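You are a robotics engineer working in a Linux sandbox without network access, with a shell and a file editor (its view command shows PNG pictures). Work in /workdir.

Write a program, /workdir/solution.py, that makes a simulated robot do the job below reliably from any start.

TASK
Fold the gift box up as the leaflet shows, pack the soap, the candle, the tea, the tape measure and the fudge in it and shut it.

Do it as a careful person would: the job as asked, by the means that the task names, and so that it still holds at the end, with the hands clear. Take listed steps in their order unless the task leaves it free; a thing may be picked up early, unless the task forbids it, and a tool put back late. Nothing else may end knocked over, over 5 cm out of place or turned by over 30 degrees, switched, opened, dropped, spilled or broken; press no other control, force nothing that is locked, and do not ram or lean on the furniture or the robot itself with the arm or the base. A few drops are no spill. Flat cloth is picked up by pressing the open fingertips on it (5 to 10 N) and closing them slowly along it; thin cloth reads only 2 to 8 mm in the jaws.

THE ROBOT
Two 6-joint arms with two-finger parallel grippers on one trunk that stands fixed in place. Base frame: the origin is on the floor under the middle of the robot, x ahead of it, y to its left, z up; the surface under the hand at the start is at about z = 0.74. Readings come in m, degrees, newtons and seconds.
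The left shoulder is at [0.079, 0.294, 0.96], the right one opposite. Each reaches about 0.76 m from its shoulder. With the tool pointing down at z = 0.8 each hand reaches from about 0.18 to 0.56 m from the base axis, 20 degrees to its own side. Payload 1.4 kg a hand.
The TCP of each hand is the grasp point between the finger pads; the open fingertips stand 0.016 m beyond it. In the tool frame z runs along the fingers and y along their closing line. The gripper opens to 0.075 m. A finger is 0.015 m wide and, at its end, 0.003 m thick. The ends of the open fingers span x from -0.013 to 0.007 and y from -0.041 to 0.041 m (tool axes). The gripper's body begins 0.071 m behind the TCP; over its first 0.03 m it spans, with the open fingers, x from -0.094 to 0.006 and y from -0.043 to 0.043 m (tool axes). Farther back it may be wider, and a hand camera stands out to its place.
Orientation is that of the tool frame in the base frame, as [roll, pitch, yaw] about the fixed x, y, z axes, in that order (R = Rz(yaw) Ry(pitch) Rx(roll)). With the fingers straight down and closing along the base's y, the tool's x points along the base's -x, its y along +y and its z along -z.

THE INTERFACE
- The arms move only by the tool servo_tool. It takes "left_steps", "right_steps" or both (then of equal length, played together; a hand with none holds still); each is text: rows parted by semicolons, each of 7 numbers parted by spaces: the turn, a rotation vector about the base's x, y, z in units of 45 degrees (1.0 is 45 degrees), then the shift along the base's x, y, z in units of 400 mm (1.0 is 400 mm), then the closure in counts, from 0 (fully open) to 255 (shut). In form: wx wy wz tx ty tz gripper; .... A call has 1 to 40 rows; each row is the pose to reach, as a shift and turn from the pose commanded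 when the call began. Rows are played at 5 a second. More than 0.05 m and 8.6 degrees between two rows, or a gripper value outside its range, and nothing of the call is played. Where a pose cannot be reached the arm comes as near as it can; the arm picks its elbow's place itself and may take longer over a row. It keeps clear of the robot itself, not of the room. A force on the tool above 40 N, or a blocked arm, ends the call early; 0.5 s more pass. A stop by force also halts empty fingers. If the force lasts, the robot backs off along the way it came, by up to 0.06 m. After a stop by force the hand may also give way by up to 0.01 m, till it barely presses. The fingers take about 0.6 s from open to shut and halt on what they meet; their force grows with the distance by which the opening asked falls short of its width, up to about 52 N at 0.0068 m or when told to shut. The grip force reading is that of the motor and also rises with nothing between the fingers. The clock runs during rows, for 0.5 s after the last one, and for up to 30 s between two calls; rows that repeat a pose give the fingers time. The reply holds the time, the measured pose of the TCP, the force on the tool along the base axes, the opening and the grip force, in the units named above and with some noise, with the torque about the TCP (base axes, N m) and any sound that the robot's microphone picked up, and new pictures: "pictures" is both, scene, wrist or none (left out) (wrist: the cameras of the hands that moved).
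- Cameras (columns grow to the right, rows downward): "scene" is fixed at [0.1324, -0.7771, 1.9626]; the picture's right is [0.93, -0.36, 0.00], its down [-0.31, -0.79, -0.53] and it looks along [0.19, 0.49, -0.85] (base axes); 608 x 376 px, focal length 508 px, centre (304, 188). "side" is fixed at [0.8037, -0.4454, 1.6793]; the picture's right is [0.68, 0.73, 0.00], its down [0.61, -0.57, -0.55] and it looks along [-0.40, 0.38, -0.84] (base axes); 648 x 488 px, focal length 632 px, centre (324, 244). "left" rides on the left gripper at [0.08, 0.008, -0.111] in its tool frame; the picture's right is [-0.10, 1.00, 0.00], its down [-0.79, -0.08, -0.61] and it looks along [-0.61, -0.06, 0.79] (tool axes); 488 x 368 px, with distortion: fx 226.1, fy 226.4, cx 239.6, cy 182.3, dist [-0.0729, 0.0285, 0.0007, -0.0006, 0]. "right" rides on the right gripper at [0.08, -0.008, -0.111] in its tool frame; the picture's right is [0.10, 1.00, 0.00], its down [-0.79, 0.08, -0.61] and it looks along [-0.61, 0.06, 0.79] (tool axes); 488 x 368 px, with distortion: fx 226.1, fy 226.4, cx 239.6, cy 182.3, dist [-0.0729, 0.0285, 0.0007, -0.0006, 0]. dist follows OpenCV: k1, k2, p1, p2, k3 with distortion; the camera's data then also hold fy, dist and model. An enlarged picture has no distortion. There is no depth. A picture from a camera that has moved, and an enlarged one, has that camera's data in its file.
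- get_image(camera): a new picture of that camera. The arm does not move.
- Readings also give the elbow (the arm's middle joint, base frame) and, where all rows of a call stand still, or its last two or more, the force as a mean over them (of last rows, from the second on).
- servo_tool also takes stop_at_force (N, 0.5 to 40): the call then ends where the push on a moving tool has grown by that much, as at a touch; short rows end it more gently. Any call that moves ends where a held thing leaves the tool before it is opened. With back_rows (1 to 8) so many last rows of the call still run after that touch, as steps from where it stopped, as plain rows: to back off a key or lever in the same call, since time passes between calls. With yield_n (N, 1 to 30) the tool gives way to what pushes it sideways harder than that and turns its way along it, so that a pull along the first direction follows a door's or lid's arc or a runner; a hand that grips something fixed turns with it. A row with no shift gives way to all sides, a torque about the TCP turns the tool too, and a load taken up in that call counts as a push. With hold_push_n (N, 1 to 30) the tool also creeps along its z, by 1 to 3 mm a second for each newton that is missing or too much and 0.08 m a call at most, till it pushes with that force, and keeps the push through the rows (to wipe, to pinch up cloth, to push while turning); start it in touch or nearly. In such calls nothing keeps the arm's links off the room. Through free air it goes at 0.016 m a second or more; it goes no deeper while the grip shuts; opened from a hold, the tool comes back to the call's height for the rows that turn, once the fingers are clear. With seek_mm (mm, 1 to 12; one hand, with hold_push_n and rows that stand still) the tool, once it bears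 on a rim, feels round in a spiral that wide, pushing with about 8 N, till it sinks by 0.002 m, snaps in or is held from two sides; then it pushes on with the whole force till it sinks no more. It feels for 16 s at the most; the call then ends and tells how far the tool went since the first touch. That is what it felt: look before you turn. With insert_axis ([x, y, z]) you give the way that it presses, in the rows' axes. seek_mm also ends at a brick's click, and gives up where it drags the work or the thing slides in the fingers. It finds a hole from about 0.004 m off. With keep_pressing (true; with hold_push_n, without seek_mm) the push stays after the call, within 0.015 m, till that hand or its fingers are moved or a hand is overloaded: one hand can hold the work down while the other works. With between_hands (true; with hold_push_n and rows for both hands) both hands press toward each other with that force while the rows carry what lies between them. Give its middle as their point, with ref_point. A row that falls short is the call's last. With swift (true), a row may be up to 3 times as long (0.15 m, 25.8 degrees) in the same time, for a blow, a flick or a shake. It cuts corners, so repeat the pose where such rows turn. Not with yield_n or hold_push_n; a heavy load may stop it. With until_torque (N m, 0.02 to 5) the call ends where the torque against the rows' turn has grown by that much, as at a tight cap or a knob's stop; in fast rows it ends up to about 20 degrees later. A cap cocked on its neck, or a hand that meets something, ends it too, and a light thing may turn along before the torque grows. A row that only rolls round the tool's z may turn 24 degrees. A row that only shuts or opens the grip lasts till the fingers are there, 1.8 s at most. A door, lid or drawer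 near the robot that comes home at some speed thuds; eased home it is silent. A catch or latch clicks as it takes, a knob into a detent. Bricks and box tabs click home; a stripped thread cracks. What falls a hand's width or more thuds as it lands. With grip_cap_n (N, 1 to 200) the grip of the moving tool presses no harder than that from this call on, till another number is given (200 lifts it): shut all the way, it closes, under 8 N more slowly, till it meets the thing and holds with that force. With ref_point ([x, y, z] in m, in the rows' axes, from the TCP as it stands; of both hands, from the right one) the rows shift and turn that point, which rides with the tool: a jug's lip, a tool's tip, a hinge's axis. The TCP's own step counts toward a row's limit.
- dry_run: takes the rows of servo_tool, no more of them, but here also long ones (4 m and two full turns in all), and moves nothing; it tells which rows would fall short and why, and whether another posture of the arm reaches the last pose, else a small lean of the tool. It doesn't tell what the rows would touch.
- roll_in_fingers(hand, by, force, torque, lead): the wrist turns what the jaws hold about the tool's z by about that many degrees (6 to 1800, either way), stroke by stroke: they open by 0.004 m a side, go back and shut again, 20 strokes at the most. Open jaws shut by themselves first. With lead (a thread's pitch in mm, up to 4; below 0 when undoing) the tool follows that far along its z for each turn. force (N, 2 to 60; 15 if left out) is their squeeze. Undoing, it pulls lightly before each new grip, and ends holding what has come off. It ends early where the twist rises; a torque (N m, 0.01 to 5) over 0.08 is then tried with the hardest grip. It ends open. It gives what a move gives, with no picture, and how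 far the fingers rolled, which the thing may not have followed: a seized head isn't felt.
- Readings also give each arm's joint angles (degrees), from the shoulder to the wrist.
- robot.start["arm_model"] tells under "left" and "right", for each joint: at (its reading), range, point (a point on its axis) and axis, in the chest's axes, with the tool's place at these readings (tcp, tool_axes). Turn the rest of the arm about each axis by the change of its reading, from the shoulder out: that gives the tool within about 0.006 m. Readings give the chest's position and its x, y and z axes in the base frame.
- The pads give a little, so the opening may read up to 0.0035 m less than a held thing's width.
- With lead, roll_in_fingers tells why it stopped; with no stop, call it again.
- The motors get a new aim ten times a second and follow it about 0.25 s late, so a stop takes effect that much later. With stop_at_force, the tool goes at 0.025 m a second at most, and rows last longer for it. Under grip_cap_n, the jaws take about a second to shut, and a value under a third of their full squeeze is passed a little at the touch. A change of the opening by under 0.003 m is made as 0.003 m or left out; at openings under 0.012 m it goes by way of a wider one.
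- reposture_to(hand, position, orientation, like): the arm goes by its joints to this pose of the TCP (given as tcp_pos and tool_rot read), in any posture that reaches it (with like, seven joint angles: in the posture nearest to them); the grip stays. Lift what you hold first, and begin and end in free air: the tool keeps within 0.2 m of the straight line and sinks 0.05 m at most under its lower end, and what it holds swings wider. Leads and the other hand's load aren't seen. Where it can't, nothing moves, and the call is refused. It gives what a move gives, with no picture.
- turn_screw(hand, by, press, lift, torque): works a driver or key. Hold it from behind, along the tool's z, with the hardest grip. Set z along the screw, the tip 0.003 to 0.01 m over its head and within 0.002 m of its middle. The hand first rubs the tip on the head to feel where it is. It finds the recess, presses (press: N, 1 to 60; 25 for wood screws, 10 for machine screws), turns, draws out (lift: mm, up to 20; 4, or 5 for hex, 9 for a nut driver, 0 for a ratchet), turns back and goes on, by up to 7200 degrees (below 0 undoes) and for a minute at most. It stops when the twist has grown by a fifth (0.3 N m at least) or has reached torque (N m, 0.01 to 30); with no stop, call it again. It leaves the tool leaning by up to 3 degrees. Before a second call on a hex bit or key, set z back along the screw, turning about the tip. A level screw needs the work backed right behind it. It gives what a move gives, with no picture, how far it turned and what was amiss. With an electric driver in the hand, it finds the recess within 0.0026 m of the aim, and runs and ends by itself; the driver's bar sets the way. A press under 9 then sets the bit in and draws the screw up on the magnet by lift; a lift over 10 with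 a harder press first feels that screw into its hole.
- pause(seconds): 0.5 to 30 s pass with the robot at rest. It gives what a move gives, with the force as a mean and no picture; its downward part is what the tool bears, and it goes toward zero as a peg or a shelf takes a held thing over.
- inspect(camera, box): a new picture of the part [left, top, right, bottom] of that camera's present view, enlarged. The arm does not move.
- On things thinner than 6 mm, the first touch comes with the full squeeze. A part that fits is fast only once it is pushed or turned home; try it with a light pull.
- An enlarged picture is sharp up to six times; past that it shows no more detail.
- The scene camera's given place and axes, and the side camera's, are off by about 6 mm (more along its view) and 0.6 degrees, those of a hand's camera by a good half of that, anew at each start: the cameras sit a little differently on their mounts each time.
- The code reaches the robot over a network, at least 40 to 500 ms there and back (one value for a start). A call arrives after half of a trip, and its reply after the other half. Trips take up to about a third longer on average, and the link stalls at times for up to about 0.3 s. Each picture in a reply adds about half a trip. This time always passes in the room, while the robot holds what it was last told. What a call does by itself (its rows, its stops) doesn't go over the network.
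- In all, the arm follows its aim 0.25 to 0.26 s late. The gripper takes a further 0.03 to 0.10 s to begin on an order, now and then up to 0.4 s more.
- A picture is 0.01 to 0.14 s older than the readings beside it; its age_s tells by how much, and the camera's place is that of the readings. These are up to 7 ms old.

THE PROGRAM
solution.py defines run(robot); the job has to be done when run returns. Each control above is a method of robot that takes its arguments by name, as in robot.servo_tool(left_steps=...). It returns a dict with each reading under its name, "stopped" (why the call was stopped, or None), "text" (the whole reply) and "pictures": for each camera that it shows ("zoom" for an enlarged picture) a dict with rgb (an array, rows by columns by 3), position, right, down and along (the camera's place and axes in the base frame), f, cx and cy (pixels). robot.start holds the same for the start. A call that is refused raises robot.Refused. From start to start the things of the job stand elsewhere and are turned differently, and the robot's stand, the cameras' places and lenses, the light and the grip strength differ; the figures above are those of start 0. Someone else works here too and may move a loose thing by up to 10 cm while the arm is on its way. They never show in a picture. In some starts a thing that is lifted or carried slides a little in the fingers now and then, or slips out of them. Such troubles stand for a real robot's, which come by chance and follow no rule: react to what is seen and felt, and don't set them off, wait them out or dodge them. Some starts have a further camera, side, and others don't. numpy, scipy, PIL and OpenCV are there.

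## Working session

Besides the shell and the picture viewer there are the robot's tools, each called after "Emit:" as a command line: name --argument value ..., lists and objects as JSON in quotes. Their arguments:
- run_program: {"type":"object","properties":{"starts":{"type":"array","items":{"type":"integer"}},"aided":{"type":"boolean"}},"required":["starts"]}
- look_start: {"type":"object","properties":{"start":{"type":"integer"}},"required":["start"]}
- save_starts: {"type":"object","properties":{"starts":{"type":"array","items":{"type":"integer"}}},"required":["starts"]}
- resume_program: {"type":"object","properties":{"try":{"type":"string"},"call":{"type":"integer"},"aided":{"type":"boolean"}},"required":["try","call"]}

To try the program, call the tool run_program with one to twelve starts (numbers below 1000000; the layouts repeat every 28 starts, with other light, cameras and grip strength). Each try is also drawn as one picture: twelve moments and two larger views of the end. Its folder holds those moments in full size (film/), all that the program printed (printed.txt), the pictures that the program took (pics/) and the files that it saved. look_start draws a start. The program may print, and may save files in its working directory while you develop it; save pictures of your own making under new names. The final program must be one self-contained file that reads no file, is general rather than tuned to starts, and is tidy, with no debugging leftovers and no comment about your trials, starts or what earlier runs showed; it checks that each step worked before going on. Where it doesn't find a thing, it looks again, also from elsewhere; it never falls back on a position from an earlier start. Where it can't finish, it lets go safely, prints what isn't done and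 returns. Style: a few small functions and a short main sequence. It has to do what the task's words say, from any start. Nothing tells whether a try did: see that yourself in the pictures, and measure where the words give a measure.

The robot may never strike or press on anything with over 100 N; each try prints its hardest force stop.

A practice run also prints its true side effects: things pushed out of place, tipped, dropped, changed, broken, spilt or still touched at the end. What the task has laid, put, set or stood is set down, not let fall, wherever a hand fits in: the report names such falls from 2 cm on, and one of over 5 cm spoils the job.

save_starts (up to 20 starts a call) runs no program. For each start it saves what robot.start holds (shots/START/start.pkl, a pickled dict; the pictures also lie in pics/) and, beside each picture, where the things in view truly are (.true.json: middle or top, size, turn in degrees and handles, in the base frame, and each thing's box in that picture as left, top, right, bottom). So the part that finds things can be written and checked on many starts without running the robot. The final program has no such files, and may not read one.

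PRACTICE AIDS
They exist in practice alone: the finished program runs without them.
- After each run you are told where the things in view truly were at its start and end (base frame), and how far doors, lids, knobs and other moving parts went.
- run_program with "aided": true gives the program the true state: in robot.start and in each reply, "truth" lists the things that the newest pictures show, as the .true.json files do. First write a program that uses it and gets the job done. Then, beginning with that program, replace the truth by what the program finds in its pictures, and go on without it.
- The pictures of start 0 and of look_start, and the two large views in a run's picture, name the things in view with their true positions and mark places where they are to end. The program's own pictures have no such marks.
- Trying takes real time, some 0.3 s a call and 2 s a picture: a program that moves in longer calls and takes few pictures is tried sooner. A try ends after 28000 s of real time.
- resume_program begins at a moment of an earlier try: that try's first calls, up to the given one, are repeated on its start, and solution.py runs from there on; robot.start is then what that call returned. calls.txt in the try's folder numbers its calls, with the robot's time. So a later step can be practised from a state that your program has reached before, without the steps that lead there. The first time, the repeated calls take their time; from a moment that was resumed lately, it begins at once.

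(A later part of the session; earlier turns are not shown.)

```bash
cd /workdir; cat dev/rig.py dev/box.py dev/things.py dev/job.py dev/main.py dev/dbg.py tmp/e.py
```

```text
# ---------------------------------------------------------------- moving the soft arms

STIFFNESS = np.array([80., 80, 80, 10, 10, 10])
PLAY = np.radians([.15, .06, 0, .05, .11, .15])
SAG = np.radians([0, .06, .05, .7, 1., 0])
DROOP = np.radians([0, .1, .25, 0, 0, 0])
FREE = np.zeros(6)
WIDE = .075


class Trouble(Exception):
    """A step did not go as it should."""


class Slipped(Trouble):
    """What lay between the jaws has left them."""


def down(force):
    return np.array([0, 0, -force, 0, 0, 0.])


def wrench(T, *forces):
    """Forces, as pairs of point and force, summed up about the fingertips."""
    return sum(np.r_[f, np.cross(p - T[:3, 3], f)] for p, f in forces)


def giving(hand, q, push):
    """How far the joints give under a push, and what part that is of the most that the robot lets them trail."""
    J = jacobian(hand, q)
    give = push @ J / STIFFNESS
    lag = (J @ give[..., None])[..., 0]
    return give, np.maximum(norm(lag[..., :3]) / .108, norm(lag[..., 3:]) / .31)


class Arm:
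    """One arm. Poses are those of the fingertips, in a frame whose z = 0 is the table top."""

    def __init__(self, hand, reading):
        self.hand, self.width = hand, WIDE
        self.stand, self.offset = shift(z=-.74), np.zeros(6)
        self.q = joints(hand, reading)
        self.restart(fk(hand, self.q))

    def restart(self, sent):
        self.aim, self.sent = self.q.copy(), sent
        self.way = self.lead = self.push = self.trim = FREE
        self.goal = self.tip()

    def place(self, q):
        return self.stand @ fk(self.hand, q + self.offset) @ TIP

    def solve(self, T):
        return ik(self.hand, inv(self.stand) @ T @ inv(TIP)) - self.offset

    def correct(self, stand, offset):
        q, self.stand, self.offset = self.solve(self.goal), stand, offset
        self.goal = self.place(q)

    def bent(self):
        return self.q - PLAY * self.way + SAG * (gravity_torque(self.hand, self.q) - self.push @ jacobian(self.hand, self.q))

    def pressing(self, T, push):
        """Pushes that build up to the one given: the fingertips first sink straight in, so that they do not skid."""
        J = jacobian(self.hand, self.solve(T))
        sinking = np.linalg.solve(J / STIFFNESS @ J.T + 1e-7 * np.eye(6), down(.007))
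        return [sinking / 2, sinking, *np.linspace(sinking, push, 5), push]

    def tip(self):
        return self.place(self.bent())

    def command(self, T, push):
        """The pose to ask for, so that the joints, which trail and give, get to T and push so hard there."""
        q = self.solve(T)
        weight = gravity_torque(self.hand, q)
        q = q - SAG * weight + self.trim
        moves = abs(q - self.aim) > .001
        friction = np.radians([.26, .15 + .13 * abs(weight[1]), .95, .75, .62, .48])
        self.way = np.where(moves, np.sign(q - self.aim), self.way)
        self.lead = self.lead + np.clip(self.way - self.lead, *(np.array([-1, 1]) * (.7 if push.any() else 2)))
        self.aim, self.goal, self.push = np.where(moves, q, self.aim), T, push
        give, strain = giving(self.hand, self.aim, push)
        return fk(self.hand, np.clip(self.aim + self.lead * (friction + PLAY) - DROOP + give / max(1, strain), *LIMITS))

    def row(self, T, width):
        step = np.r_[rotvec(T[:3, :3] @ self.sent[:3, :3].T) / (np.pi / 4), (T - self.sent)[:3, 3] / .4]
        return ' '.join('%.5f' % v for v in step) + ' %d' % round(255 * np.clip(1 - width / WIDE, 0, 1))


class Rig:
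    def __init__(self, robot):
        self.robot, self.now, self.clicks = robot, robot.start, 0
        self.arms = {hand: Arm(hand, self.now) for hand in SIDE}

    def listen(self, reply):
        self.clicks += ''.join(re.findall('heard:.*', reply['text'])).count('click')
        return reply

    def take(self, reading):
        self.now = self.listen(reading)
        for hand, arm in self.arms.items():
            arm.q = joints(hand, reading)

    def wait(self, seconds):
        self.take(self.robot.pause(seconds=seconds))

    def opening(self, hand):
        return self.now[hand + '_grip_width']

    def force(self, hand):
        return np.array(self.now[hand + '_wrist_force'])

    def play(self, hand, path, **options):
        self.play_together({hand: path}, **options)

    def play_together(self, paths, **options):
        """One row for each (pose, opening, push) of the paths; rows that are too long are split."""
        arms = [self.arms[hand] for hand in paths]
        rows, last = [], [arm.sent for arm in arms]
        for steps in zip(*paths.values()):
            asked = [arm.command(T, push) for arm, (T, _, push) in zip(arms, steps)]
            n = 1 + int(np.max([apart(A, B) / (.048, .145) for A, B in zip(last, asked)]))
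            rows += [[(between(A, B, (k + 1) / n), step[1]) for A, B, step in zip(last, asked, steps)] for k in range(n)]
            last = asked
        for k in range(0, len(rows), 40):
            self.send(dict(zip(arms, zip(*rows[k:k + 40]))), options if k + 40 >= len(rows) else {})

    def send(self, rows, options):
        steps = {arm.hand + '_steps': '; '.join(arm.row(*row) for row in rows[arm]) for arm in rows}
        try:
            self.take(self.robot.servo_tool(**steps, **options))
        except self.robot.Refused as refusal:
            for arm in rows:
                arm.restart(arm.sent)
            raise Trouble(str(refusal))
        short = re.search(r'as far as the arm can: row (\d+)', self.now['text'])
        for arm, own in rows.items():
            arm.sent, arm.width = own[int(short[1]) - 1 if short else -1]
        if 'now the measured one' in self.now['text']:
            for arm in self.arms.values():
                arm.restart(fk(arm.hand, arm.q))
        if self.now['stopped'] or short and int(short[1]) < len(own):
            for arm in rows:
                arm.restart(arm.sent)
            raise (Slipped if 'left the tool' in self.now['text'] else Trouble)(self.now['stopped'] or 'a move fell short')

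    def line(self, hand, *stops, step=.03, width=None, push=FREE, hold=0):
        """The path that leads straight from one pose to the next."""
        arm, path = self.arms[hand], []
        for A, B in zip((arm.goal,) + stops, stops):
            n = 1 + int((apart(A, B) / (step, min(.12, step * 12))).max())
            path += [(between(A, B, (k + 1) / n), arm.width if width is None else width, push) for k in range(n)]
        return path + path[-1:] * hold

    def move(self, hand, *stops, **how):
        self.play(hand, self.line(hand, *stops, **how))

    def settle(self, hand):
        """In free air, take out what the joints still lack of the goal."""
        arm = self.arms[hand]
        for _ in range(2):
            if (apart(arm.tip(), arm.goal) < (.0012, .012)).all():
                break
            lack = arm.solve(arm.goal) - arm.bent()
            arm.trim = arm.trim + np.where(abs(lack) > .0015, np.clip(lack, -.02, .02), 0)
            self.play(hand, [(arm.goal, arm.width, FREE)] * 2)

    def press(self, hand, T, push):
        """Set the fingertips down from just above a pose, and push there."""
        arm = self.arms[hand]
        self.play(hand, self.line(hand, T, step=.004) + [(T, arm.width, p) for p in arm.pressing(T, push)])

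    def plant(self, hand, T, push):
        """Press on a spot. If the fingertips come down beside it, lift them and allow for that."""
        arm = self.arms[hand]
        self.press(hand, T, push)
        for _ in range(2):
            miss = (T - arm.tip())[:2, 3]
            if norm(miss) > .0045:
                log('  skid', I_(miss * 1000))
                self.play(hand, [(T, arm.width, p) for p in arm.pressing(T, push)[::-2]] + [(shift(z=.009) @ T, arm.width, FREE)])
                arm.trim = arm.trim + arm.solve(shift(*.8 * miss) @ T) - arm.solve(T)
                self.grip(hand, arm.width, 2)
                self.press(hand, T, push)

    def grip(self, hand, width, rows=3, **options):
        arm = self.arms[hand]
        self.play(hand, [(arm.goal, width, arm.push)] * rows, **options)


# ---------------------------------------------------------------- the box


def mirrored(points):
    return [(-x, y) for x, y in points[::-1]]


def both(*points):
    return list(points) + mirrored(points)


# The flat blank in mm, x to the box's right and y toward the lid: parent, hinge, outward heading, outline.
PANELS = {
    'base': (None, (0, 0), 90, both((86.5, -91.7), (86.5, 91.6))),
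    'FW': ('base', (0, -91.7), -90, both((88, -140.5), (88, -91.7))),
    'WT': ('FW', (0, -140.5), -90, both((85, -147.4), (87, -140.5))),
    'IW': ('WT', (0, -147.4), -90, both((32, -196), (33, -199), (64, -199), (65, -196), (81, -196), (84.5, -147.4))),
    'BW': ('base', (0, 91.6), 90, both((88, 91.6), (88, 140.7))),
    'LID': ('BW', (0, 140.7), 90, both((82, 140.7), (82, 313.6))),
    'LF': ('LID', (0, 313.6), 90, both((78, 313.6), (66, 354))),
    'RS': ('base', (86.5, 0), 0, [(86.5, -90), (135.6, -90), (135.6, 90), (86.5, 90)]),
    'RFE': ('RS', (112, -88), -90, [(90, -150), (124, -150), (134, -130), (134, -88), (90, -88)]),
    'RBE': ('RS', (112, 88), 90, [(90, 88), (134, 88), (134, 125), (124, 146), (90, 146)]),
    'RLW': ('LID', (82, 242), 0, [(82, 147), (96, 152), (110, 168), (122, 192), (122, 292), (82, 308)]),
}
PANELS.update({'L' + name[1:]: (parent.replace('RS', 'LS'), (-x, y), 180 - way, mirrored(shape))
               for name, (parent, (x, y), way, shape) in PANELS.items() if name[0] == 'R'})
CARD = .003
HINGES = {name: planar(x / 1000, y / 1000, way - 90) @ shift(z=CARD / 2) for name, (_, (x, y), way, _) in PANELS.items()}
SHAPES = {name: apply(inv(HINGES[name]), vec(*np.transpose(p[3]) / 1000, CARD / 2)) for name, p in PANELS.items()}
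WIDTH = dict({name: shape[:, 1].max() for name, shape in SHAPES.items()}, IW=.0486)
BALANCE = (0, .062, 0)
CREASE = .29


def folded(angles):
    """Each panel's frame in the box's: on its crease, x along that, y out along the panel, z to its inside."""
    out = {'base': HINGES['base']}
    for name, (parent, *_) in list(PANELS.items())[1:]:
        out[name] = out[parent] @ inv(HINGES[parent]) @ HINGES[name] @ spin('x', angles[name])
    return out


def along_edges(shape, step):
    return np.vstack([np.linspace(a, b, 1 + int(norm(b - a) / step), endpoint=False) for a, b in zip(shape, np.roll(shape, -1, 0))])


def rim(angles, step=.02, without=()):
    """Points along the edges of all panels."""
    return np.vstack([apply(T, along_edges(SHAPES[name], step)) for name, T in folded(angles).items() if name not in without])


# ---------------------------------------------------------------- the things to pack

HEIGHT = .02


class Thing:
    """Size, corner radii, turn of symmetry, the top's colour against the wood's, grip force, and the place in the box with the hand's lean there."""

    def __init__(self, length, width, corners, alike, colour, squeeze, slot, border=0., bright=0.):
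        self.length, self.width, self.corners, self.alike = length, width, np.broadcast_to(corners, 4), alike
        self.colour, self.squeeze, self.slot, self.border, self.bright = colour, squeeze, slot, border, bright
        self.radius = norm(self.outline()).max()

    def outline(self, grown=0., z=0.):
        """Evenly spaced points round the thing, so far outside it."""
        arcs = [shift(x * (self.length / 2 - r), y * (self.width / 2 - r)) @ spin('z', 90 * k + np.arange(0, 91, 30)) @ shift(r)
                for k, ((x, y), r) in enumerate(zip(((1, 1), (-1, 1), (-1, -1), (1, -1)), self.corners))]
        P = np.concatenate(arcs + arcs[:1])[:17, :2, 3]
        run = np.r_[0, np.cumsum(norm(np.diff(P, axis=0)))]
        return vec(*(np.interp(np.linspace(0, run[-1], 32, endpoint=False), run, c) * (1 + 2 * grown / size) for c, size in zip(P.T, (self.length, self.width))), z)


THINGS = {'tape measure': Thing(.05, .048, (.02, .01, .004, .012), 90, (.04, -.85, .1, .5), 14, (.048, .003, 0, 0)),
          'candle': Thing(.054, .054, .027, 15, (-.15, .26, .09, .075), 14, (.007, .051, 90, 0), border=.004, bright=.95),
          'fudge': Thing(.072, .036, .001, 180, (.7, .22, .45, .25), 6, (.036, -.051, 0, -7)),
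          'tea': Thing(.066, .048, .001, 180, (-.15, .14, .085, .07), 10, (-.04, -.045, 0, -7), bright=.85),
          'soap': Thing(.07, .045, .001, 180, (-.04, .55, .13, .18), 12, (-.049, .02, 90, 7), bright=.6)}


# ---------------------------------------------------------------- the job


class Job(Rig):
    """The robot, and what it knows of the table and all that is on it."""

    def __init__(self, robot):
        super().__init__(robot)
        self.sight, self.gains = Sight(robot.start), {}
        eye = np.subtract(robot.start['pictures']['scene']['position'], (0, 0, .74))
        self.aside = {hand: out_of_sight(arm, eye) for hand, arm in self.arms.items()}
        self.angles = dict.fromkeys(PANELS, 0.)
        self.things, self.front, self.mishaps = {}, None, 0


def persist(job, step):
    """Do a step. After trouble, take the hands away, look afresh and go on from what is seen."""
    for tries in range(3):
        try:
            if tries and job.front:
                take_hands_away(job)
                look_at_box(job, job.front, slid=.015)
            job.mishaps = tries
            return step(job)
        except Trouble as trouble:
            log('AGAIN', trouble)
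            if tries == 2:
                raise


def take_hands_away(job):
    lift_hands(job)
    for hand in SIDE:
        with contextlib.suppress(Trouble):
            rest(job, hand)


STEPS = {'finding the box and the things': survey,
         'making room': clear_table,
         'folding the sides up': lambda job: fold_up(job, 'LS', 'RS'),
         'turning the ears in': fold_ears,
         'rolling the front wall in': lock_front,
         "folding the lid's flap and wings up": lambda job: fold_up(job, 'LF', 'LLW', 'RLW'),
         'packing': pack_all,
         'shutting the lid': shut_lid}


def run(robot):
    job, left = Job(robot), list(STEPS)
    try:
        while left:
            persist(job, STEPS[left[0]])
            left.pop(0)
        print('The box is folded, packed and shut.')
    except Trouble as trouble:
        print('Stopped, as %s. Not done: %s.' % (trouble, ', '.join(left)))
        take_hands_away(job)


import pickle, base64, time
np.set_printoptions(precision=4, suppress=True, linewidth=170)
_LOG = open('out.txt', 'w')
_N = [0]
def log(*a):
    print(*a, file=_LOG, flush=True)
def box_pose(truth):
    b = {t['name']: t for t in truth}
    if 'gift box' not in b: return None
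    c, yaw = np.array(b['gift box']['centre']), b['gift box']['yaw']
    if 'gift box lid' in b and 'centre' in b['gift box lid']:
        d = np.array(b['gift box lid']['centre']) - c
        y2 = np.degrees(np.arctan2(d[1], d[0])) - 90
        if norm(d[:2]) > .2 and abs(wrap(y2 - yaw)) < .8: yaw = y2
    return planar(*c[:2], yaw)
def short(n):
    return ''.join(w[0] for w in n.split()).upper() if n not in ('lid',) else 'LID'
def true_angles(r):
    return {short(t['name'][9:]): round(t['now'], 1) for t in r.get('truth', []) if 'now' in t}
def cal8(g):
    x = np.array([0.01322, 0.00102, -0.00486, 0.0014, -0.02191, 0.00088, -0.01167, 0.00363, 0.00643, 0.0281, 0.00969, -0.00982, -0.00143, -0.00138, -0.01006, -0.0001, 0.00406, 0.00419, -0.01617, 0.00846, 0.00167, 0.05641, 0.02362, 0.02681, -0.0016, -0.00121, 0.00245, -0.00284, 0.00526, 0.0042])
    for h, k in (('left', 6), ('right', 18)):
        a = g.arms[h]
        a.stand = pose((0, 0, .22)) @ twist(x[:6]) @ pose((0, 0, -.96)); a.offset = x[k:k + 6]; a.goal = a.tip()
I_ = lambda v: ','.join('%.0f' % x for x in v)
_A = {}
def changed(g):
    new = {k: v for k, v in true_angles(g.now).items() if abs(v - _A.get(k, 0)) > .7}
    _A.update(new)
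    return ' '.join('%s=%.1f' % kv for kv in sorted(new.items()))
def note(g, tag=''):
    B = g.box
    log('[%d %.0fs]' % (_N[0], g.now['time_s']), tag, changed(g),
        *['| %s %s d %s F %s w %.1f f %.0f' % (h[0], I_((inv(B) @ a.tip())[:3, 3] * 1000), I_(B[:3, :3].T @ (a.tip() - a.goal)[:3, 3] * 1000), I_(B[:3, :3].T @ g.now[h + '_wrist_force']),
          g.now[h + '_grip_width'] * 1000, g.now[h + '_grasp_force']) for h, a in g.arms.items() if a.goal[2, 3] < .1])
_SH = []
def closeup(g, h, w=60, c=(240, 160)):
    z = g.robot.inspect(camera=h, box=[c[0] - w, c[1] - w * 3 // 4, c[0] + w, c[1] + w * 3 // 4])
    add_shot(z['pictures']['zoom']['rgb'][::-1, ::-1])
def fixed_view(g, cam='side', at=(0, 0, .02), w=70):
    if not hasattr(g, '_fv'):
        try: g._fv = cam, g.robot.get_image(camera=cam)['pictures'][cam]
        except g.robot.Refused: g._fv = 'scene', g.robot.get_image(camera='scene')['pictures']['scene']
    cam, p = g._fv
    X = np.array([p['right'], p['down'], p['along']]) @ (apply(g.box, at) + (0, 0, .74) - p['position'])
    c = (p['cx'] + p['f'] * X[0] / X[2], p['cy'] + p['f'] * X[1] / X[2])
    z = g.robot.inspect(camera=cam, box=[int(v) for v in (c[0] - w, c[1] - w * 3 // 4, c[0] + w, c[1] + w * 3 // 4)])
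    add_shot(z['pictures']['zoom']['rgb']); g.now = dict(g.now, truth=z.get('truth', []) + g.robot.get_image(camera='scene').get('truth', [])); return z
def add_shot(im, n=4):
    im = cv2.resize(np.ascontiguousarray(im), (400, 300), interpolation=cv2.INTER_AREA)
    im = (255 * (im / 255.) ** .7).astype(np.uint8).copy()
    cv2.putText(im, str(len(_SH)), (4, 16), 0, .6, (255, 255, 0), 2)
    _SH.append(im); S = _SH + [0 * im] * (-len(_SH) % n)
    cv2.imwrite('sheet.png', np.vstack([np.hstack(S[i:i + n]) for i in range(0, len(S), n)])[..., ::-1])
class Counted:
    def __init__(self, robot):
        self.robot, self.start, self.Refused = robot, robot.start, robot.Refused
    def __getattr__(self, name):
        def call(**k):
            _N[0] += 1
            r = self.last = getattr(self.robot, name)(**k)
            for l in r.get('text', '').split('\n'):
                if not l.startswith(('time_s', 'left_', 'right_', 'chest', 'left joints', 'right joints', 'truth', 'stops so far')) and l.strip() and name in ('servo_tool', 'pause'): log('  NOTE', _N[0], l.replace('the force on the tool passed its limit', 'LIMIT').replace('(the readings are from after the stop); the commanded pose is now the measured one', '')[:160], *[r[h + '_wrist_force'] for h in SIDE if r['stopped']])
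            return r
        return call
def checkpoint(g, name, say=1):
    d = {k: v for k, v in g.__dict__.items() if k not in ('robot', 'now', 'arms', 'pics', 'sight', 'scene')}
    d['_sight'] = g.sight.__dict__; d['_scene'] = {k: getattr(g.scene, k) for k in ('camera', 'q', 'given', 'lens', 'dist', 'size')} if hasattr(g, 'scene') else None
    pickle.dump((_N[0], d, {h: a.__dict__ for h, a in g.arms.items()}), open('cp_%s.pkl' % name, 'wb'))
    if say: log('CHECKPOINT', name, _N[0])
def restore(g, blob):
    _N[0], d, arms = pickle.loads(base64.b64decode(blob))
    g.sight.__dict__.update(d.pop('_sight')); g.scene = View.__new__(View); g.scene.__dict__.update(d.pop('_scene')); g.__dict__.update({'mishaps': 0, 'aside': {h: s * np.radians(60) for h, s in SIDE.items()}, **d})
    g.angles = {k: float(v) for k, v in g.angles.items()}
    for h, a in arms.items(): g.arms[h].__dict__.update(a if 'way' in a else dict(a, way=np.sign(a['lead']), lead=np.sign(a['lead'])))
def stages(robot, steps):
    r = Counted(robot)
    if RESUME and 'left_joint angles' not in r.start: r.start = r.pause(seconds=.5); extra = 1
    else: extra = 0
    if not RESUME: g = Job(r)
    else:
        g = Job.__new__(Job); Rig.__init__(g, r); g.sight = Sight.__new__(Sight)
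        done, blob = RESUME[min(RESUME, key=lambda t: abs(t + .7 * extra - r.start['time_s']))]
        restore(g, blob); _N[0] += extra; steps = steps[[n for n, _ in steps].index(done) + 1:]
    try:
        for name, step in steps:
            persist(g, step); checkpoint(g, name)
    except Trouble as e:
        log('TROUBLE', e)
    except Exception:
        import traceback; log(traceback.format_exc())
_V = []
def keep_view(job, view, shot):
    r = job.robot.last; _V.append(r.get('truth', []))
    d = dict(n=_N[0], camera=view.camera, shot={k: v for k, v in shot.items() if k != 'rgb'}, png=cv2.imencode('.png', shot['rgb'])[1], gains=job.gains[view.camera], q=view.q, truth=r.get('truth'),
             x=job.sight.x.copy(), P=job.sight.P.copy(), angles=dict(job.angles), box=getattr(job, 'box', None), mounts=job.sight.mounts,
             read={h: joints(h, job.now) for h in SIDE}, rawq={h: a.q for h, a in job.arms.items()}, way={h: a.way for h, a in job.arms.items()}, time=job.now['time_s'], tag=_TAG[0], things=dict(job.things), D=getattr(job, 'D', None))
    with open('views.pkl', 'ab') as f: pickle.dump(d, f)
_TAG = [None]
FALLBACK = False
_look_at_box, _look_for, _survey = look_at_box, look_for, survey
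def survey(job):
    _survey(job)
    t = box_pose(_V[-1])
    if t is not None: job.D = job.box @ inv(t)
    log('time', job.now['time_s'], 'edge %.3f' % job.edge, I_(np.array(job.ends) * 1000), 'box', I_(job.box[:2, 3] * 1000), '%.0f' % heading(job.box))
def look_at_box(job, hand, turned=(), slid=.008):
    _TAG[0] = (hand, list(turned), slid); before = job.box; t0 = time.process_time()
    _look_at_box(job, hand, turned, slid); _TAG[0] = None
    truth = _V[-2] + _V[-1]; t = box_pose(truth); M = inv(before) @ job.box
    s = '[%d %.0fs %.1f] look moved %s fits %d/%d%s' % (_N[0], job.now['time_s'], time.process_time() - t0, I_(np.r_[M[:2, 3] * 1000, heading(M)]), *job.sight.counts.sum(1), '' if job.seen else ' UNSURE')
    A = true_angles({'truth': truth})
    if t is None or not hasattr(job, 'D'):
        s += ' ' + ' '.join('%s=%.0f' % (n, job.angles[n]) for n in NAMES if n in turned or abs(job.angles[n] - _A.get(n, 0)) > 3); _A.update(job.angles)
    else:
        E = inv(job.D @ t) @ job.box; s += ' err %s,%.1f' % (I_(E[:2, 3] * 1000), heading(E))
        if norm(E[:2, 3]) > .007 or abs(heading(E)) > 2.5:
            s += ' BOXWRONG'
            if FALLBACK: job.box = job.D @ t
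        if 'IW' in A and 'WT' in A: A['IW'] = A['WT'] = (A['IW'] + A['WT']) / 2
        for n, a in A.items():
            e = job.angles[n] - a; bad = abs(e) > (3 if n in ('IW', 'WT') else 6)
            if n != 'WT' and (n in turned or abs(e) > 3 or abs(a - _A.get(n, 0)) > 2): s += ' %s=%.1f(%+.1f)%s' % (n, a, e, '!' * int(bad)); _A[n] = a
            if bad and FALLBACK: job.angles[n] = float(a)
    log(s); checkpoint(job, str(_N[0]), 0)
def look_for(job, name, hand):
    _TAG[0] = name; before = job.things[name]
    seen = _look_for(job, name, hand); _TAG[0] = None
    t = [t for t in _V[-1] if t['name'] == name]; M = inv(before) @ job.things[name]
    s = '[%d %.0fs] %s moved %s' % (_N[0], job.now['time_s'], name, I_(np.r_[M[:2, 3] * 1000, heading(M)]))
    if t and hasattr(job, 'D'):
        E = inv(job.D @ planar(*t[0]['centre'][:2], t[0]['yaw'])) @ job.things[name]; s += ' err %s z %.0f' % (I_(np.r_[E[:2, 3] * 1000, wrap(heading(E), THINGS[name].alike)]), t[0]['centre'][2] * 1000)
    log(s)
    return seen
ALL = [('survey', survey), ('clear', clear_table), ('sides', lambda j: fold_up(j, 'LS', 'RS')), ('ears', fold_ears), ('front', lock_front), ('wings', lambda j: fold_up(j, 'LF', 'LLW', 'RLW')), ('pack', pack_all), ('shut', shut_lid)]


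def run(robot):
    stages(robot, ALL)
```

```bash
cd /workdir; cat dev/plan.py dev/look.py
```

```text
# ---------------------------------------------------------------- what is in the way

BODY = np.array([[[-.2, 0, .79], [.179, .435, .885]], [[-.2, .235, .8], [.122, .365, 1.06]], [[-.2, 0, .8], [.125, .06, 2]]])
SAFE = .085
TUCKED = np.radians([0, -10, 10, -20, 0, 0])


def hand_blocks(width):
    """The hand behind its fingertips, as blocks in their frame: slices of the wedge-shaped fingers, the body, the motor and the camera."""
    d, half = np.linspace(.021, .086, 6), max(.043, width / 2 + .033)
    wedge = np.stack([vec(-.003 - .9 * d, -width / 2 - .002 - .36 * d, -d), vec(.006, width / 2 + .002 + .36 * d, .013 - d)], 1)
    return np.r_[wedge, [[(-.095, -half, -.116), (.006, half, -.086)], [(-.076, -.031, -.215), (-.014, .031, -.116)], [(.06, -.024, -.155), (.108, .024, -.115)]]]


def hand_points(width):
    return np.array([corner for block in hand_blocks(width)[[1, 3, 6, 7, 8]] for corner in itertools.product(*block.T)])


def outside(P, block):
    return norm(np.maximum(np.maximum(block[0] - P, P - block[1]), 0))


def arm_points(arm, q, width, as_read=False):
    """Balls that stand for the fingertips, the hand and the arm up to its elbow: centres and radii."""
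    F = frames(arm.hand, q) if as_read else [arm.stand @ T for T in frames(arm.hand, q + arm.offset)]
    hand = apply(F[5] @ FLANGE @ TIP, np.vstack([[(0, width / 2, -.01), (0, -width / 2, -.01)], hand_points(width)]))
    links = [apply(F[4], [(0, 0, 0), (.05, 0, 0), (0, 0, .074)]), apply(F[2], [(.18, 0, .06), (.1, 0, .06), (0, 0, 0)])]
    return np.concatenate([hand] + links, -2), np.r_[np.zeros(hand.shape[-2]), .04, .038, .05, .045, .045, .05]


def off_leaflet(job, P):
    u, v, z = np.moveaxis(apply(inv(job.leaflet), P), -1, 0)
    return np.maximum(abs(u) - .22, .3 * z - v)


def off_things(job, P):
    """How far points lie from the things on the table, where they are low enough to meet them."""
    gap = np.ones(P.shape[:-1])
    for name, T in job.things.items():
        gap = np.minimum(gap, norm(P[..., :2] - T[:2, 3]) - THINGS[name].radius)
    return np.where(P[..., 2] < .026, gap, 1)


def off_body(arm, q):
    """How far the arm keeps from the robot's board, shoulders and pole."""
    P, r = arm_points(arm, q, WIDE, True)
    P[..., 1] = abs(P[..., 1])
    return np.min([(outside(P, block) - r).min(-1) for block in BODY], 0)


def room(job, hand, q, width):
    """How far the arm keeps from the robot and the leaflet; below 0 too where it meets the table or a thing."""
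    P, r = arm_points(job.arms[hand], q, width)
    gap = (off_leaflet(job, P) - .015 - r).min(-1)
    near = (P[..., 0] - r).min(-1) < BODY[0, 1, 0] + .06
    gap[near] = np.minimum(gap[near], off_body(job.arms[hand], q[near]))
    gap[gap <= 0] = -1
    return np.where(((P[..., 2] - r)[..., 2:].min(-1) < .002) | (off_things(job, P[..., 2:-6, :]).min(-1) < 0), -1, gap)


def between_arms(job, q):
    (A, ra), (B, rb) = (arm_points(job.arms[hand], q[hand], job.arms[hand].width) for hand in SIDE)
    squares = (A * A).sum(-1)[..., :, None] + (B * B).sum(-1)[..., None, :] - 2 * A @ np.swapaxes(B, -1, -2)
    return (np.sqrt(abs(squares)) - ra[:, None] - rb).min((-1, -2))


def ease(job, hand, T, width=.03, force=0):
    """How freely the arm takes these poses and presses down there: the degrees left to its joints, or 2 mm of room for each."""
    q = job.arms[hand].solve(T)
    score = leeway(q)
    able = score > 0
    score[able] = np.minimum(score[able], room(job, hand, q[able], width) / .002 + 4)
    if force:
        give, strain = giving(hand, q[able], down(force))
        score[able] = np.min([score[able], leeway(q[able] + give) + 2, 60 * (1.1 - strain), off_body(job.arms[hand], q[able] + give) / .001], 0)
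    return score


def clear_of_box(T, width, points):
    P = apply(inv(T), points)
    return min(outside(P, block).min() for block in hand_blocks(width))


def travel(job, hand, T, width=None, height=SAFE):
    """Go by the joints to a pose in free air, high over the table on the way and tucked in if need be."""
    arm = job.arms[hand]
    start, end = arm.solve(arm.goal), arm.solve(T)
    width, height = arm.width if width is None else width, max(height, rim(job.angles)[:, 2].max() + .012)
    routes = []
    for via in ([], [np.r_[(start[0] + end[0]) / 2, TUCKED[1:]]], [np.r_[start[0], TUCKED[1:]], np.r_[end[0], TUCKED[1:]]]):
        stops = [start] + via + [end]
        Q = np.vstack([start] + [np.linspace(a, b, 2 + int(abs(b - a).max() / .1))[1:] for a, b in zip(stops, stops[1:])])
        for _ in range(12):
            P, r = arm_points(arm, Q, WIDE)
            Q[(P[..., 2] - r).min(-1) < height, 1] -= .025
        other = job.arms[OTHER[hand]]
        over_table = np.minimum(job.ends[1] - P[..., 1] - r, P[..., 1] - r - job.ends[0]).min(-1) + .04
        gap = np.min([room(job, hand, Q, WIDE), between_arms(job, {hand: Q, other.hand: other.q}) - .02, over_table], 0)
        routes.append((min(gap.min(), gap[0], gap[-1], .03) - min(gap[0], gap[-1], .03) - .002 * len(via), Q))
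    Q = max(routes, key=lambda route: route[0])[1]
    arm.trim = FREE
    job.play(hand, [(P, width, FREE) for P in arm.place(Q)] + [(T, width, FREE)])


def out_of_sight(arm, eye):
    """The swing to its side at which the tucked arm hides the least of the table from a camera."""
    swings = SIDE[arm.hand] * np.radians(np.arange(60, 121, 15))
    P, r = arm_points(arm, vec(swings, *TUCKED[1:]), WIDE)
    rays = vec(*np.meshgrid(np.linspace(.25, .6, 8), np.linspace(-.3, .3, 13)), 0).reshape(-1, 1, 1, 3) - eye
    hidden = (norm(np.cross(rays, P - eye)) / norm(rays) < r + .02).any(-1).mean(0)
    return swings[np.argmin(hidden + .1 * abs(swings))]


def rest_pose(job, hand):
    return job.arms[hand].place(np.r_[job.aside[hand], TUCKED[1:]])


def resting(job, hand):
    return apart(rest_pose(job, hand), job.arms[hand].goal)[0] < .025


def rest(job, hand):
    if job.arms[hand].push.any():
        back_off(job, hand)
    if not resting(job, hand):
        travel(job, hand, rest_pose(job, hand))


def back_off(job, hand, width=None, by=0.):
    """Let off any push, open the jaws so far, draw them back and lift them over the box."""
    arm = job.arms[hand]
    width = arm.width if width is None else np.clip(job.opening(hand) + .015, width, WIDE)
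    easing = [(arm.goal, arm.width, arm.push * part) for part in (.6, .3, 0)] + [(arm.goal, width, FREE)]
    out = arm.goal @ shift(z=-by)
    above = shift(z=max(0, .07 - out[2, 3] + width / 2 * abs(out[2, 1]))) @ out
    job.play(hand, easing + job.line(hand, out, above, step=.015, width=width), grip_cap_n=200)


def lift_hands(job):
    """After trouble: let go, and draw the hands away from whatever they touch."""
    for hand, arm in job.arms.items():
        for _ in range(2 * (not resting(job, hand))):
            with contextlib.suppress(Trouble):
                back_off(job, hand, 0, .05 * (arm.goal[2, 3] > .065))
                break


@contextlib.contextmanager
def attempt(job, hand, turned=(), slid=.008):
    """Try a move on the box. If the robot is stopped in it, lift the hands clear. Then see what it did, and count it if it did nothing."""
    before, done = dict(job.angles), not turned
    try:
        yield
    except Trouble as trouble:
        log('trying again:', str(trouble)[:60])
        done = False
        lift_hands(job)
    look_at_box(job, hand, {name: before[name] for name in turned}, slid)
    job.mishaps = 0 if done or any(job.angles[name] > before[name] + 2 for name in turned) else job.mishaps + 1


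def bearing(hand, p):
    d = p - SHOULDER[hand]
    return np.degrees(np.arctan2(d[..., 1], d[..., 0]))


def upright(hand, p, least=0., most=35, steady=False):
    """Fingers down on points p, leaning back toward the shoulder as far as the reach asks for; if steady, alike along a track."""
    lean = np.clip((norm((p - SHOULDER[hand])[..., :2]) - .43 + .5 * p[..., 2]) * 250, least, most)
    return pose(p) @ spin('z', bearing(hand, p)) @ spin('y', -(lean.max(0) if steady else lean)) @ DOWN


# ---------------------------------------------------------------- where to have the box for a step


class Way:
    """One way to do a step: a hand, its key poses for any box poses, the box's points that need the table under them,
    and the ways in which the other hand might hold the box meanwhile."""

    def __init__(self, hand, poses, width=.03, cost=0., rests=(BALANCE,), forces=(), holds=(), **how):
        self.hand, self.width, self.cost, self.rests, self.forces, self.holds = hand, width, cost, rests, forces, holds
        self.poses = poses if callable(poses) else lambda B: B[..., None, :, :] @ poses
        self.__dict__.update(how)

    def score(self, job, B):
        able = np.flatnonzero(apply(B, self.rests)[..., 0].min(-1) > job.edge + .025)
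        T = self.poses(B[able])
        for k in range(T.shape[1]):
            reached = leeway(job.arms[self.hand].solve(T[:, k])) > 0
            able, T = able[reached], T[reached]
        score = np.full(len(B), -99.)
        if len(able):
            keys = itertools.zip_longest(np.moveaxis(T, 1, 0), np.broadcast_to(self.width, T.shape[1]), self.forces)
            eases = [ease(job, self.hand, *key) for key in keys]
            score[able] = np.where(np.min(eases, 0) > 0, np.min(eases, 0).clip(max=20) - self.cost, -99)
        able = score > -99
        if self.holds and able.any():
            score[able] = np.minimum(score[able], np.max([self.beside(job, hold, B[able]) for hold in self.holds], 0))
        return score

    def beside(self, job, hold, B):
        """How well a hold of the other hand goes with this way."""
        score = hold.score(job, B)
        able = score > -99
        gap = between_arms(job, {way.hand: job.arms[way.hand].solve(way.poses(B[able])[:, :n]) for way, n in ((self, None), (hold, 1))}).min(-1)
        score[able] = np.where(gap > .012, np.minimum(score[able], (gap - .012) / .002), -99)
        return score


def imagined(job, **angles):
    """The job as it will be when these creases are folded."""
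    job = copy.copy(job)
    job.angles = {**job.angles, **angles}
    return job


def best(job, ways):
    if not ways:
        raise Trouble('no way to do the next step')
    scores = [way.score(job, job.box[None])[0] for way in ways]
    return ways[np.argmax(scores + RANDOM.uniform(0, 2 * job.mishaps, len(ways)) * np.greater(scores, 2))], max(scores)


def on_the_way(A, B, n=8, part=1):
    """Box poses from A to each of B, turning about the box's balance point."""
    t = np.linspace(0, part, n + 1)
    a, b = apply(A, BALANCE), apply(B, BALANCE)[..., None, :]
    p = a + t[:, None] * (b - a)
    return planar(p[..., 0], p[..., 1], heading(A) + t * wrap(heading(B) - heading(A))[..., None]) @ shift(y=-BALANCE[1])


def lies_well(job, B):
    P = apply(B, rim(job.angles, .06))
    return ((apply(B, BALANCE)[..., 0] > job.edge + .045) & (off_leaflet(job, P).min(-1) > .03)
            & (off_things(job, P * (1, 1, 0)).min(-1) > .015) & (P[..., 0].min(-1) > .08) & (P[..., 1].min(-1) > job.ends[0]) & (P[..., 1].max(-1) < job.ends[1]))


def in_both_hands_reach(job, B):
    base, lid = apply(B, (0, 0, 0)), apply(B, (0, .227, 0))
    return (norm((base - SHOULDER[job.front])[..., :2]) < .61) & (norm((lid - SHOULDER[OTHER[job.front]])[..., :2]) < .63) & (lid[..., 0] > job.edge + .01)


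def find_spot(job, steps):
    """The box pose near the present one that suits all these steps best, as do the poses round it, and how well."""
    x, y, turn = np.meshgrid(job.edge + np.arange(.04, .33, .018), np.arange(-.3, .31, .025), job.square + np.arange(-80, 81, 8))
    B = planar(x.ravel(), y.ravel(), turn.ravel()) @ shift(y=-BALANCE[1])
    grips = wall_grips(job)
    score = np.where(True if grips else in_both_hands_reach(job, B), np.full(len(B), 12.), -99)
    score[score > 0] -= 99 * ~lies_well(job, B[score > 0])
    for ways in steps + [grips] * bool(grips):
        top = np.full(len(B), -99.)
        for way in sorted(ways, key=lambda way: way.cost):
            left = (score > 0) & (top < np.minimum(score, 20 - way.cost))
            top[left] = np.maximum(top[left], way.score(job, B[left]))
        score = np.minimum(score, top)
    around = minimum_filter(score.clip(-3).reshape(x.shape), footprint=generate_binary_structure(3, 1)).ravel()
    score = np.where(score > 0, (score + around) / 2, -99)
    far = norm(apply(B, BALANCE) - apply(job.box, BALANCE)) + abs(wrap(heading(B) - heading(job.box))) * .003
    top = np.argsort(20 * far - score)[:200]
    k = top[np.argmax((score - 20 * far)[top] - 50 * ~lies_well(job, on_the_way(job.box, B[top])[:, 3:]).all(-1))]
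    return B[k], score[k]


# ---------------------------------------------------------------- looking


def picture(job, camera, about=None):
    """A new view from a camera; of the scene camera, enlarged round these points if any are given."""
    if about is None:
        shot = job.listen(job.robot.get_image(camera=camera))['pictures'][camera]
    else:
        uv = job.scene.project(job.sight.camera(job.scene), about)
        corners = np.clip([uv.min(0) - 12, uv.max(0) + 12], 0, job.scene.size).ravel()
        shot = job.listen(job.robot.inspect(camera=camera, box=[int(v) for v in corners]))['pictures']['zoom']
    if camera not in job.gains:
        job.gains[camera] = white_balance(shot['rgb'])
    view = View(camera, shot, job.gains[camera])
    if camera in SIDE:
        view.q = ik(camera, view.given @ inv(job.sight.mounts[camera])) + job.arms[camera].bent() - job.arms[camera].q
    keep_view(job, view, shot)
    return view


def swing_arms(job, swings):
    """Swing both arms, tucked up high, to these angles of their first joints."""
    job.play_together({hand: [(T, WIDE, FREE) for T in arm.place(np.linspace(arm.solve(arm.goal), np.r_[swings[hand], np.radians([0, -8, -6, 0, 0])], 7))]
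                       for hand, arm in job.arms.items()})


def calibrate(job, view):
    """Learn from a view of the flat blank how the arm and the camera are off. If the blank has been moved, it is sought anew."""
    sight = job.sight
    before = sight.x.copy(), sight.P.copy()
    for lost in (False, True):
        if lost:
            sight.x[BOX] = search_box(sight, [view], (.15, .15, 40))[0]
            sight.loosen(BOX, (.02, .02, 3))
        fits, belied = sight.absorb(view).sum(1)
        log('  cal', view.camera, fits, belied, sight.x[BOX], 'wob', np.round(sight.x[WOBBLE] * 1000, 1))
        if belied <= .15 * fits:
            break
        sight.x, sight.P = before[0].copy(), before[1].copy()
    job.box = planar(*sight.x[BOX])
    for hand, arm in job.arms.items():
        arm.correct(stand_pose(sight.x), sight.x[OFFSET[hand]].copy())


def viewpoints(job, hand, view, count=6):
    """Hand poses, as unlike each other as can be, from which the camera sees much of the blank's edge."""
    arm, n = job.arms[hand], 3000
    p = apply(job.box, BALANCE) + RANDOM.uniform((-.3, -.35, .085), (.1, .35, .17), (n, 3))
    T = upright(hand, p) @ spin('x', RANDOM.uniform(-30, 30, n)) @ spin('y', RANDOM.uniform(-25, 25, n)) @ spin('z', RANDOM.uniform(-100, 100, n))
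    T = T[ease(job, hand, T, WIDE) > 9]
    uv = view.project(T @ inv(TIP) @ job.sight.mounts[hand], apply(job.box, rim(job.angles))[panel_at(rim(job.angles) * 1.04) < 0])
    shown = ((uv > 10) & (uv < (478, 165))).all(-1).sum(-1)
    T = T[shown >= .55 * shown.max()]
    q, chosen = arm.solve(T), [0]
    for _ in range(count):
        chosen.append(norm((q[:, None] - q[chosen]) * (1.5, 2, 2, 1.5, 1.5, 1)).min(1).argmax())
    chosen, here = chosen[1:], arm.q
    while chosen:
        k = chosen.pop(abs(q[chosen] - here).max(1).argmin())
        here = q[k]
        yield T[k]


def look_round(job, aside=0):
    """Views of the whole table: from both hands, high up, and from the scene camera with the arms out of its way."""
    views = []
    for degrees in (5, -32, 45):
        swing_arms(job, {hand: np.radians(side * (degrees + aside)) for hand, side in SIDE.items()})
        views += [picture(job, hand) for hand in SIDE]
    swing_arms(job, job.aside)
    job.scene = picture(job, 'scene')
    return [job.scene] + views


def search_table(job, name, views=()):
    """Find a thing anywhere on the table: in these views, else in new ones, from other places each time."""
    for aside in (0, 12, 24):
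        T, fit = search_thing(job, views or look_round(job, aside), name, job.edge + np.arange(-.02, .65, .004), np.arange(*job.ends, .004))
        log('  found', name, I_(T[:2, 3] * 1000), '%.0f fit %.2f' % (heading(T), fit))
        if fit > .4:
            return T
        views = ()
    raise Trouble('the %s is nowhere to be seen' % name)


def survey(job):
    """Find the blank, the table, the leaflet and the things, and calibrate both arms on the blank."""
    sight, views = job.sight, look_round(job, 10 * job.mishaps)
    sight.x[BOX] = find_blank(sight, views[:5])
    for view in views[:5]:
        calibrate(job, view)
    for hand in SIDE:
        job.edge, job.ends = find_table(sight, views[1:])
        job.leaflet, _ = find_leaflet(sight, views[1:5], job.edge)
        own = [view for view in views if view.camera == hand]
        for T in viewpoints(job, hand, own[0]):
            with contextlib.suppress(Trouble):
                travel(job, hand, T)
            own.append(picture(job, hand))
            calibrate(job, own[-1])
        sight.absorb_tips(own)
        rest(job, hand)
    calibrate(job, picture(job, 'scene', apply(job.box, rim(job.angles))))
    sight.x[WOBBLE] = 0
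    job.things = {name: search_table(job, name, views) for name in THINGS}
    job.square = 180 if abs(heading(job.box)) > 90 else 0
    job.front = 'left' if job.square else 'right'


def look_at_box(job, hand, turned=(), slid=.008):
    """See where the box is and how it is folded, after a move that was to turn these panels and may have slid it so far.
    If it does not look as it should, the arms go out of the way and it is sought farther round."""
    sight, found = job.sight, []
    for far in (slid, .07):
        about = apply(job.box, rim(job.angles)) + np.multiply([[(-1, -1, 0)], [(-1, 1, 0)], [(1, -1, 0)], [(1, 1, 0)]], far)
        views = [picture(job, 'scene', about.reshape(-1, 3)), picture(job, hand)]
        sight.expect(job.box, job.angles, min(far, .02))
        if far > .01:
            sight.x[BOX] = search_box(sight, views[:1], (2 * far, 2 * far, 10 + 400 * far))[0]
        fits, belied = sight.follow(views, turned)
        found.append((fits - 3 * belied, sight.x[BOX].tolist(), sight.x[ANGLES].tolist()))
        job.seen = belied < .2 * fits and fits > 60
        if job.seen:
            break
        log('  unsure', fits, belied)
        for own in SIDE:
            rest(job, own)
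    sight.x[WOBBLE] = 0
    _, place, angles = max(found)
    job.box = planar(*place)
    job.angles.update(zip(NAMES, angles), WT=angles[NAMES.index('IW')])


def look_for(job, name, hand):
    """See where a thing is now. True if the hand could stay where it is, False if the thing had to be sought from all round."""
    before, near = job.things[name], np.arange(-.14, .14, .004)
    views = [picture(job, hand)]
    if job.arms[hand].goal[2, 2] > -.9:
        views.append(picture(job, 'scene', apply(before, THINGS[name].outline(.11))))
    T, fit = search_thing(job, views, name, before[0, 3] + near, before[1, 3] + near)
    log('  sees %.2f' % fit)
    if fit < .55:
        for own in SIDE:
            rest(job, own)
        T = search_table(job, name)
    job.things[name] = planar(*T[:2, 3], heading(before) + wrap(heading(T) - heading(before), THINGS[name].alike) * (THINGS[name].alike > 15))
    return fit >= .55
```

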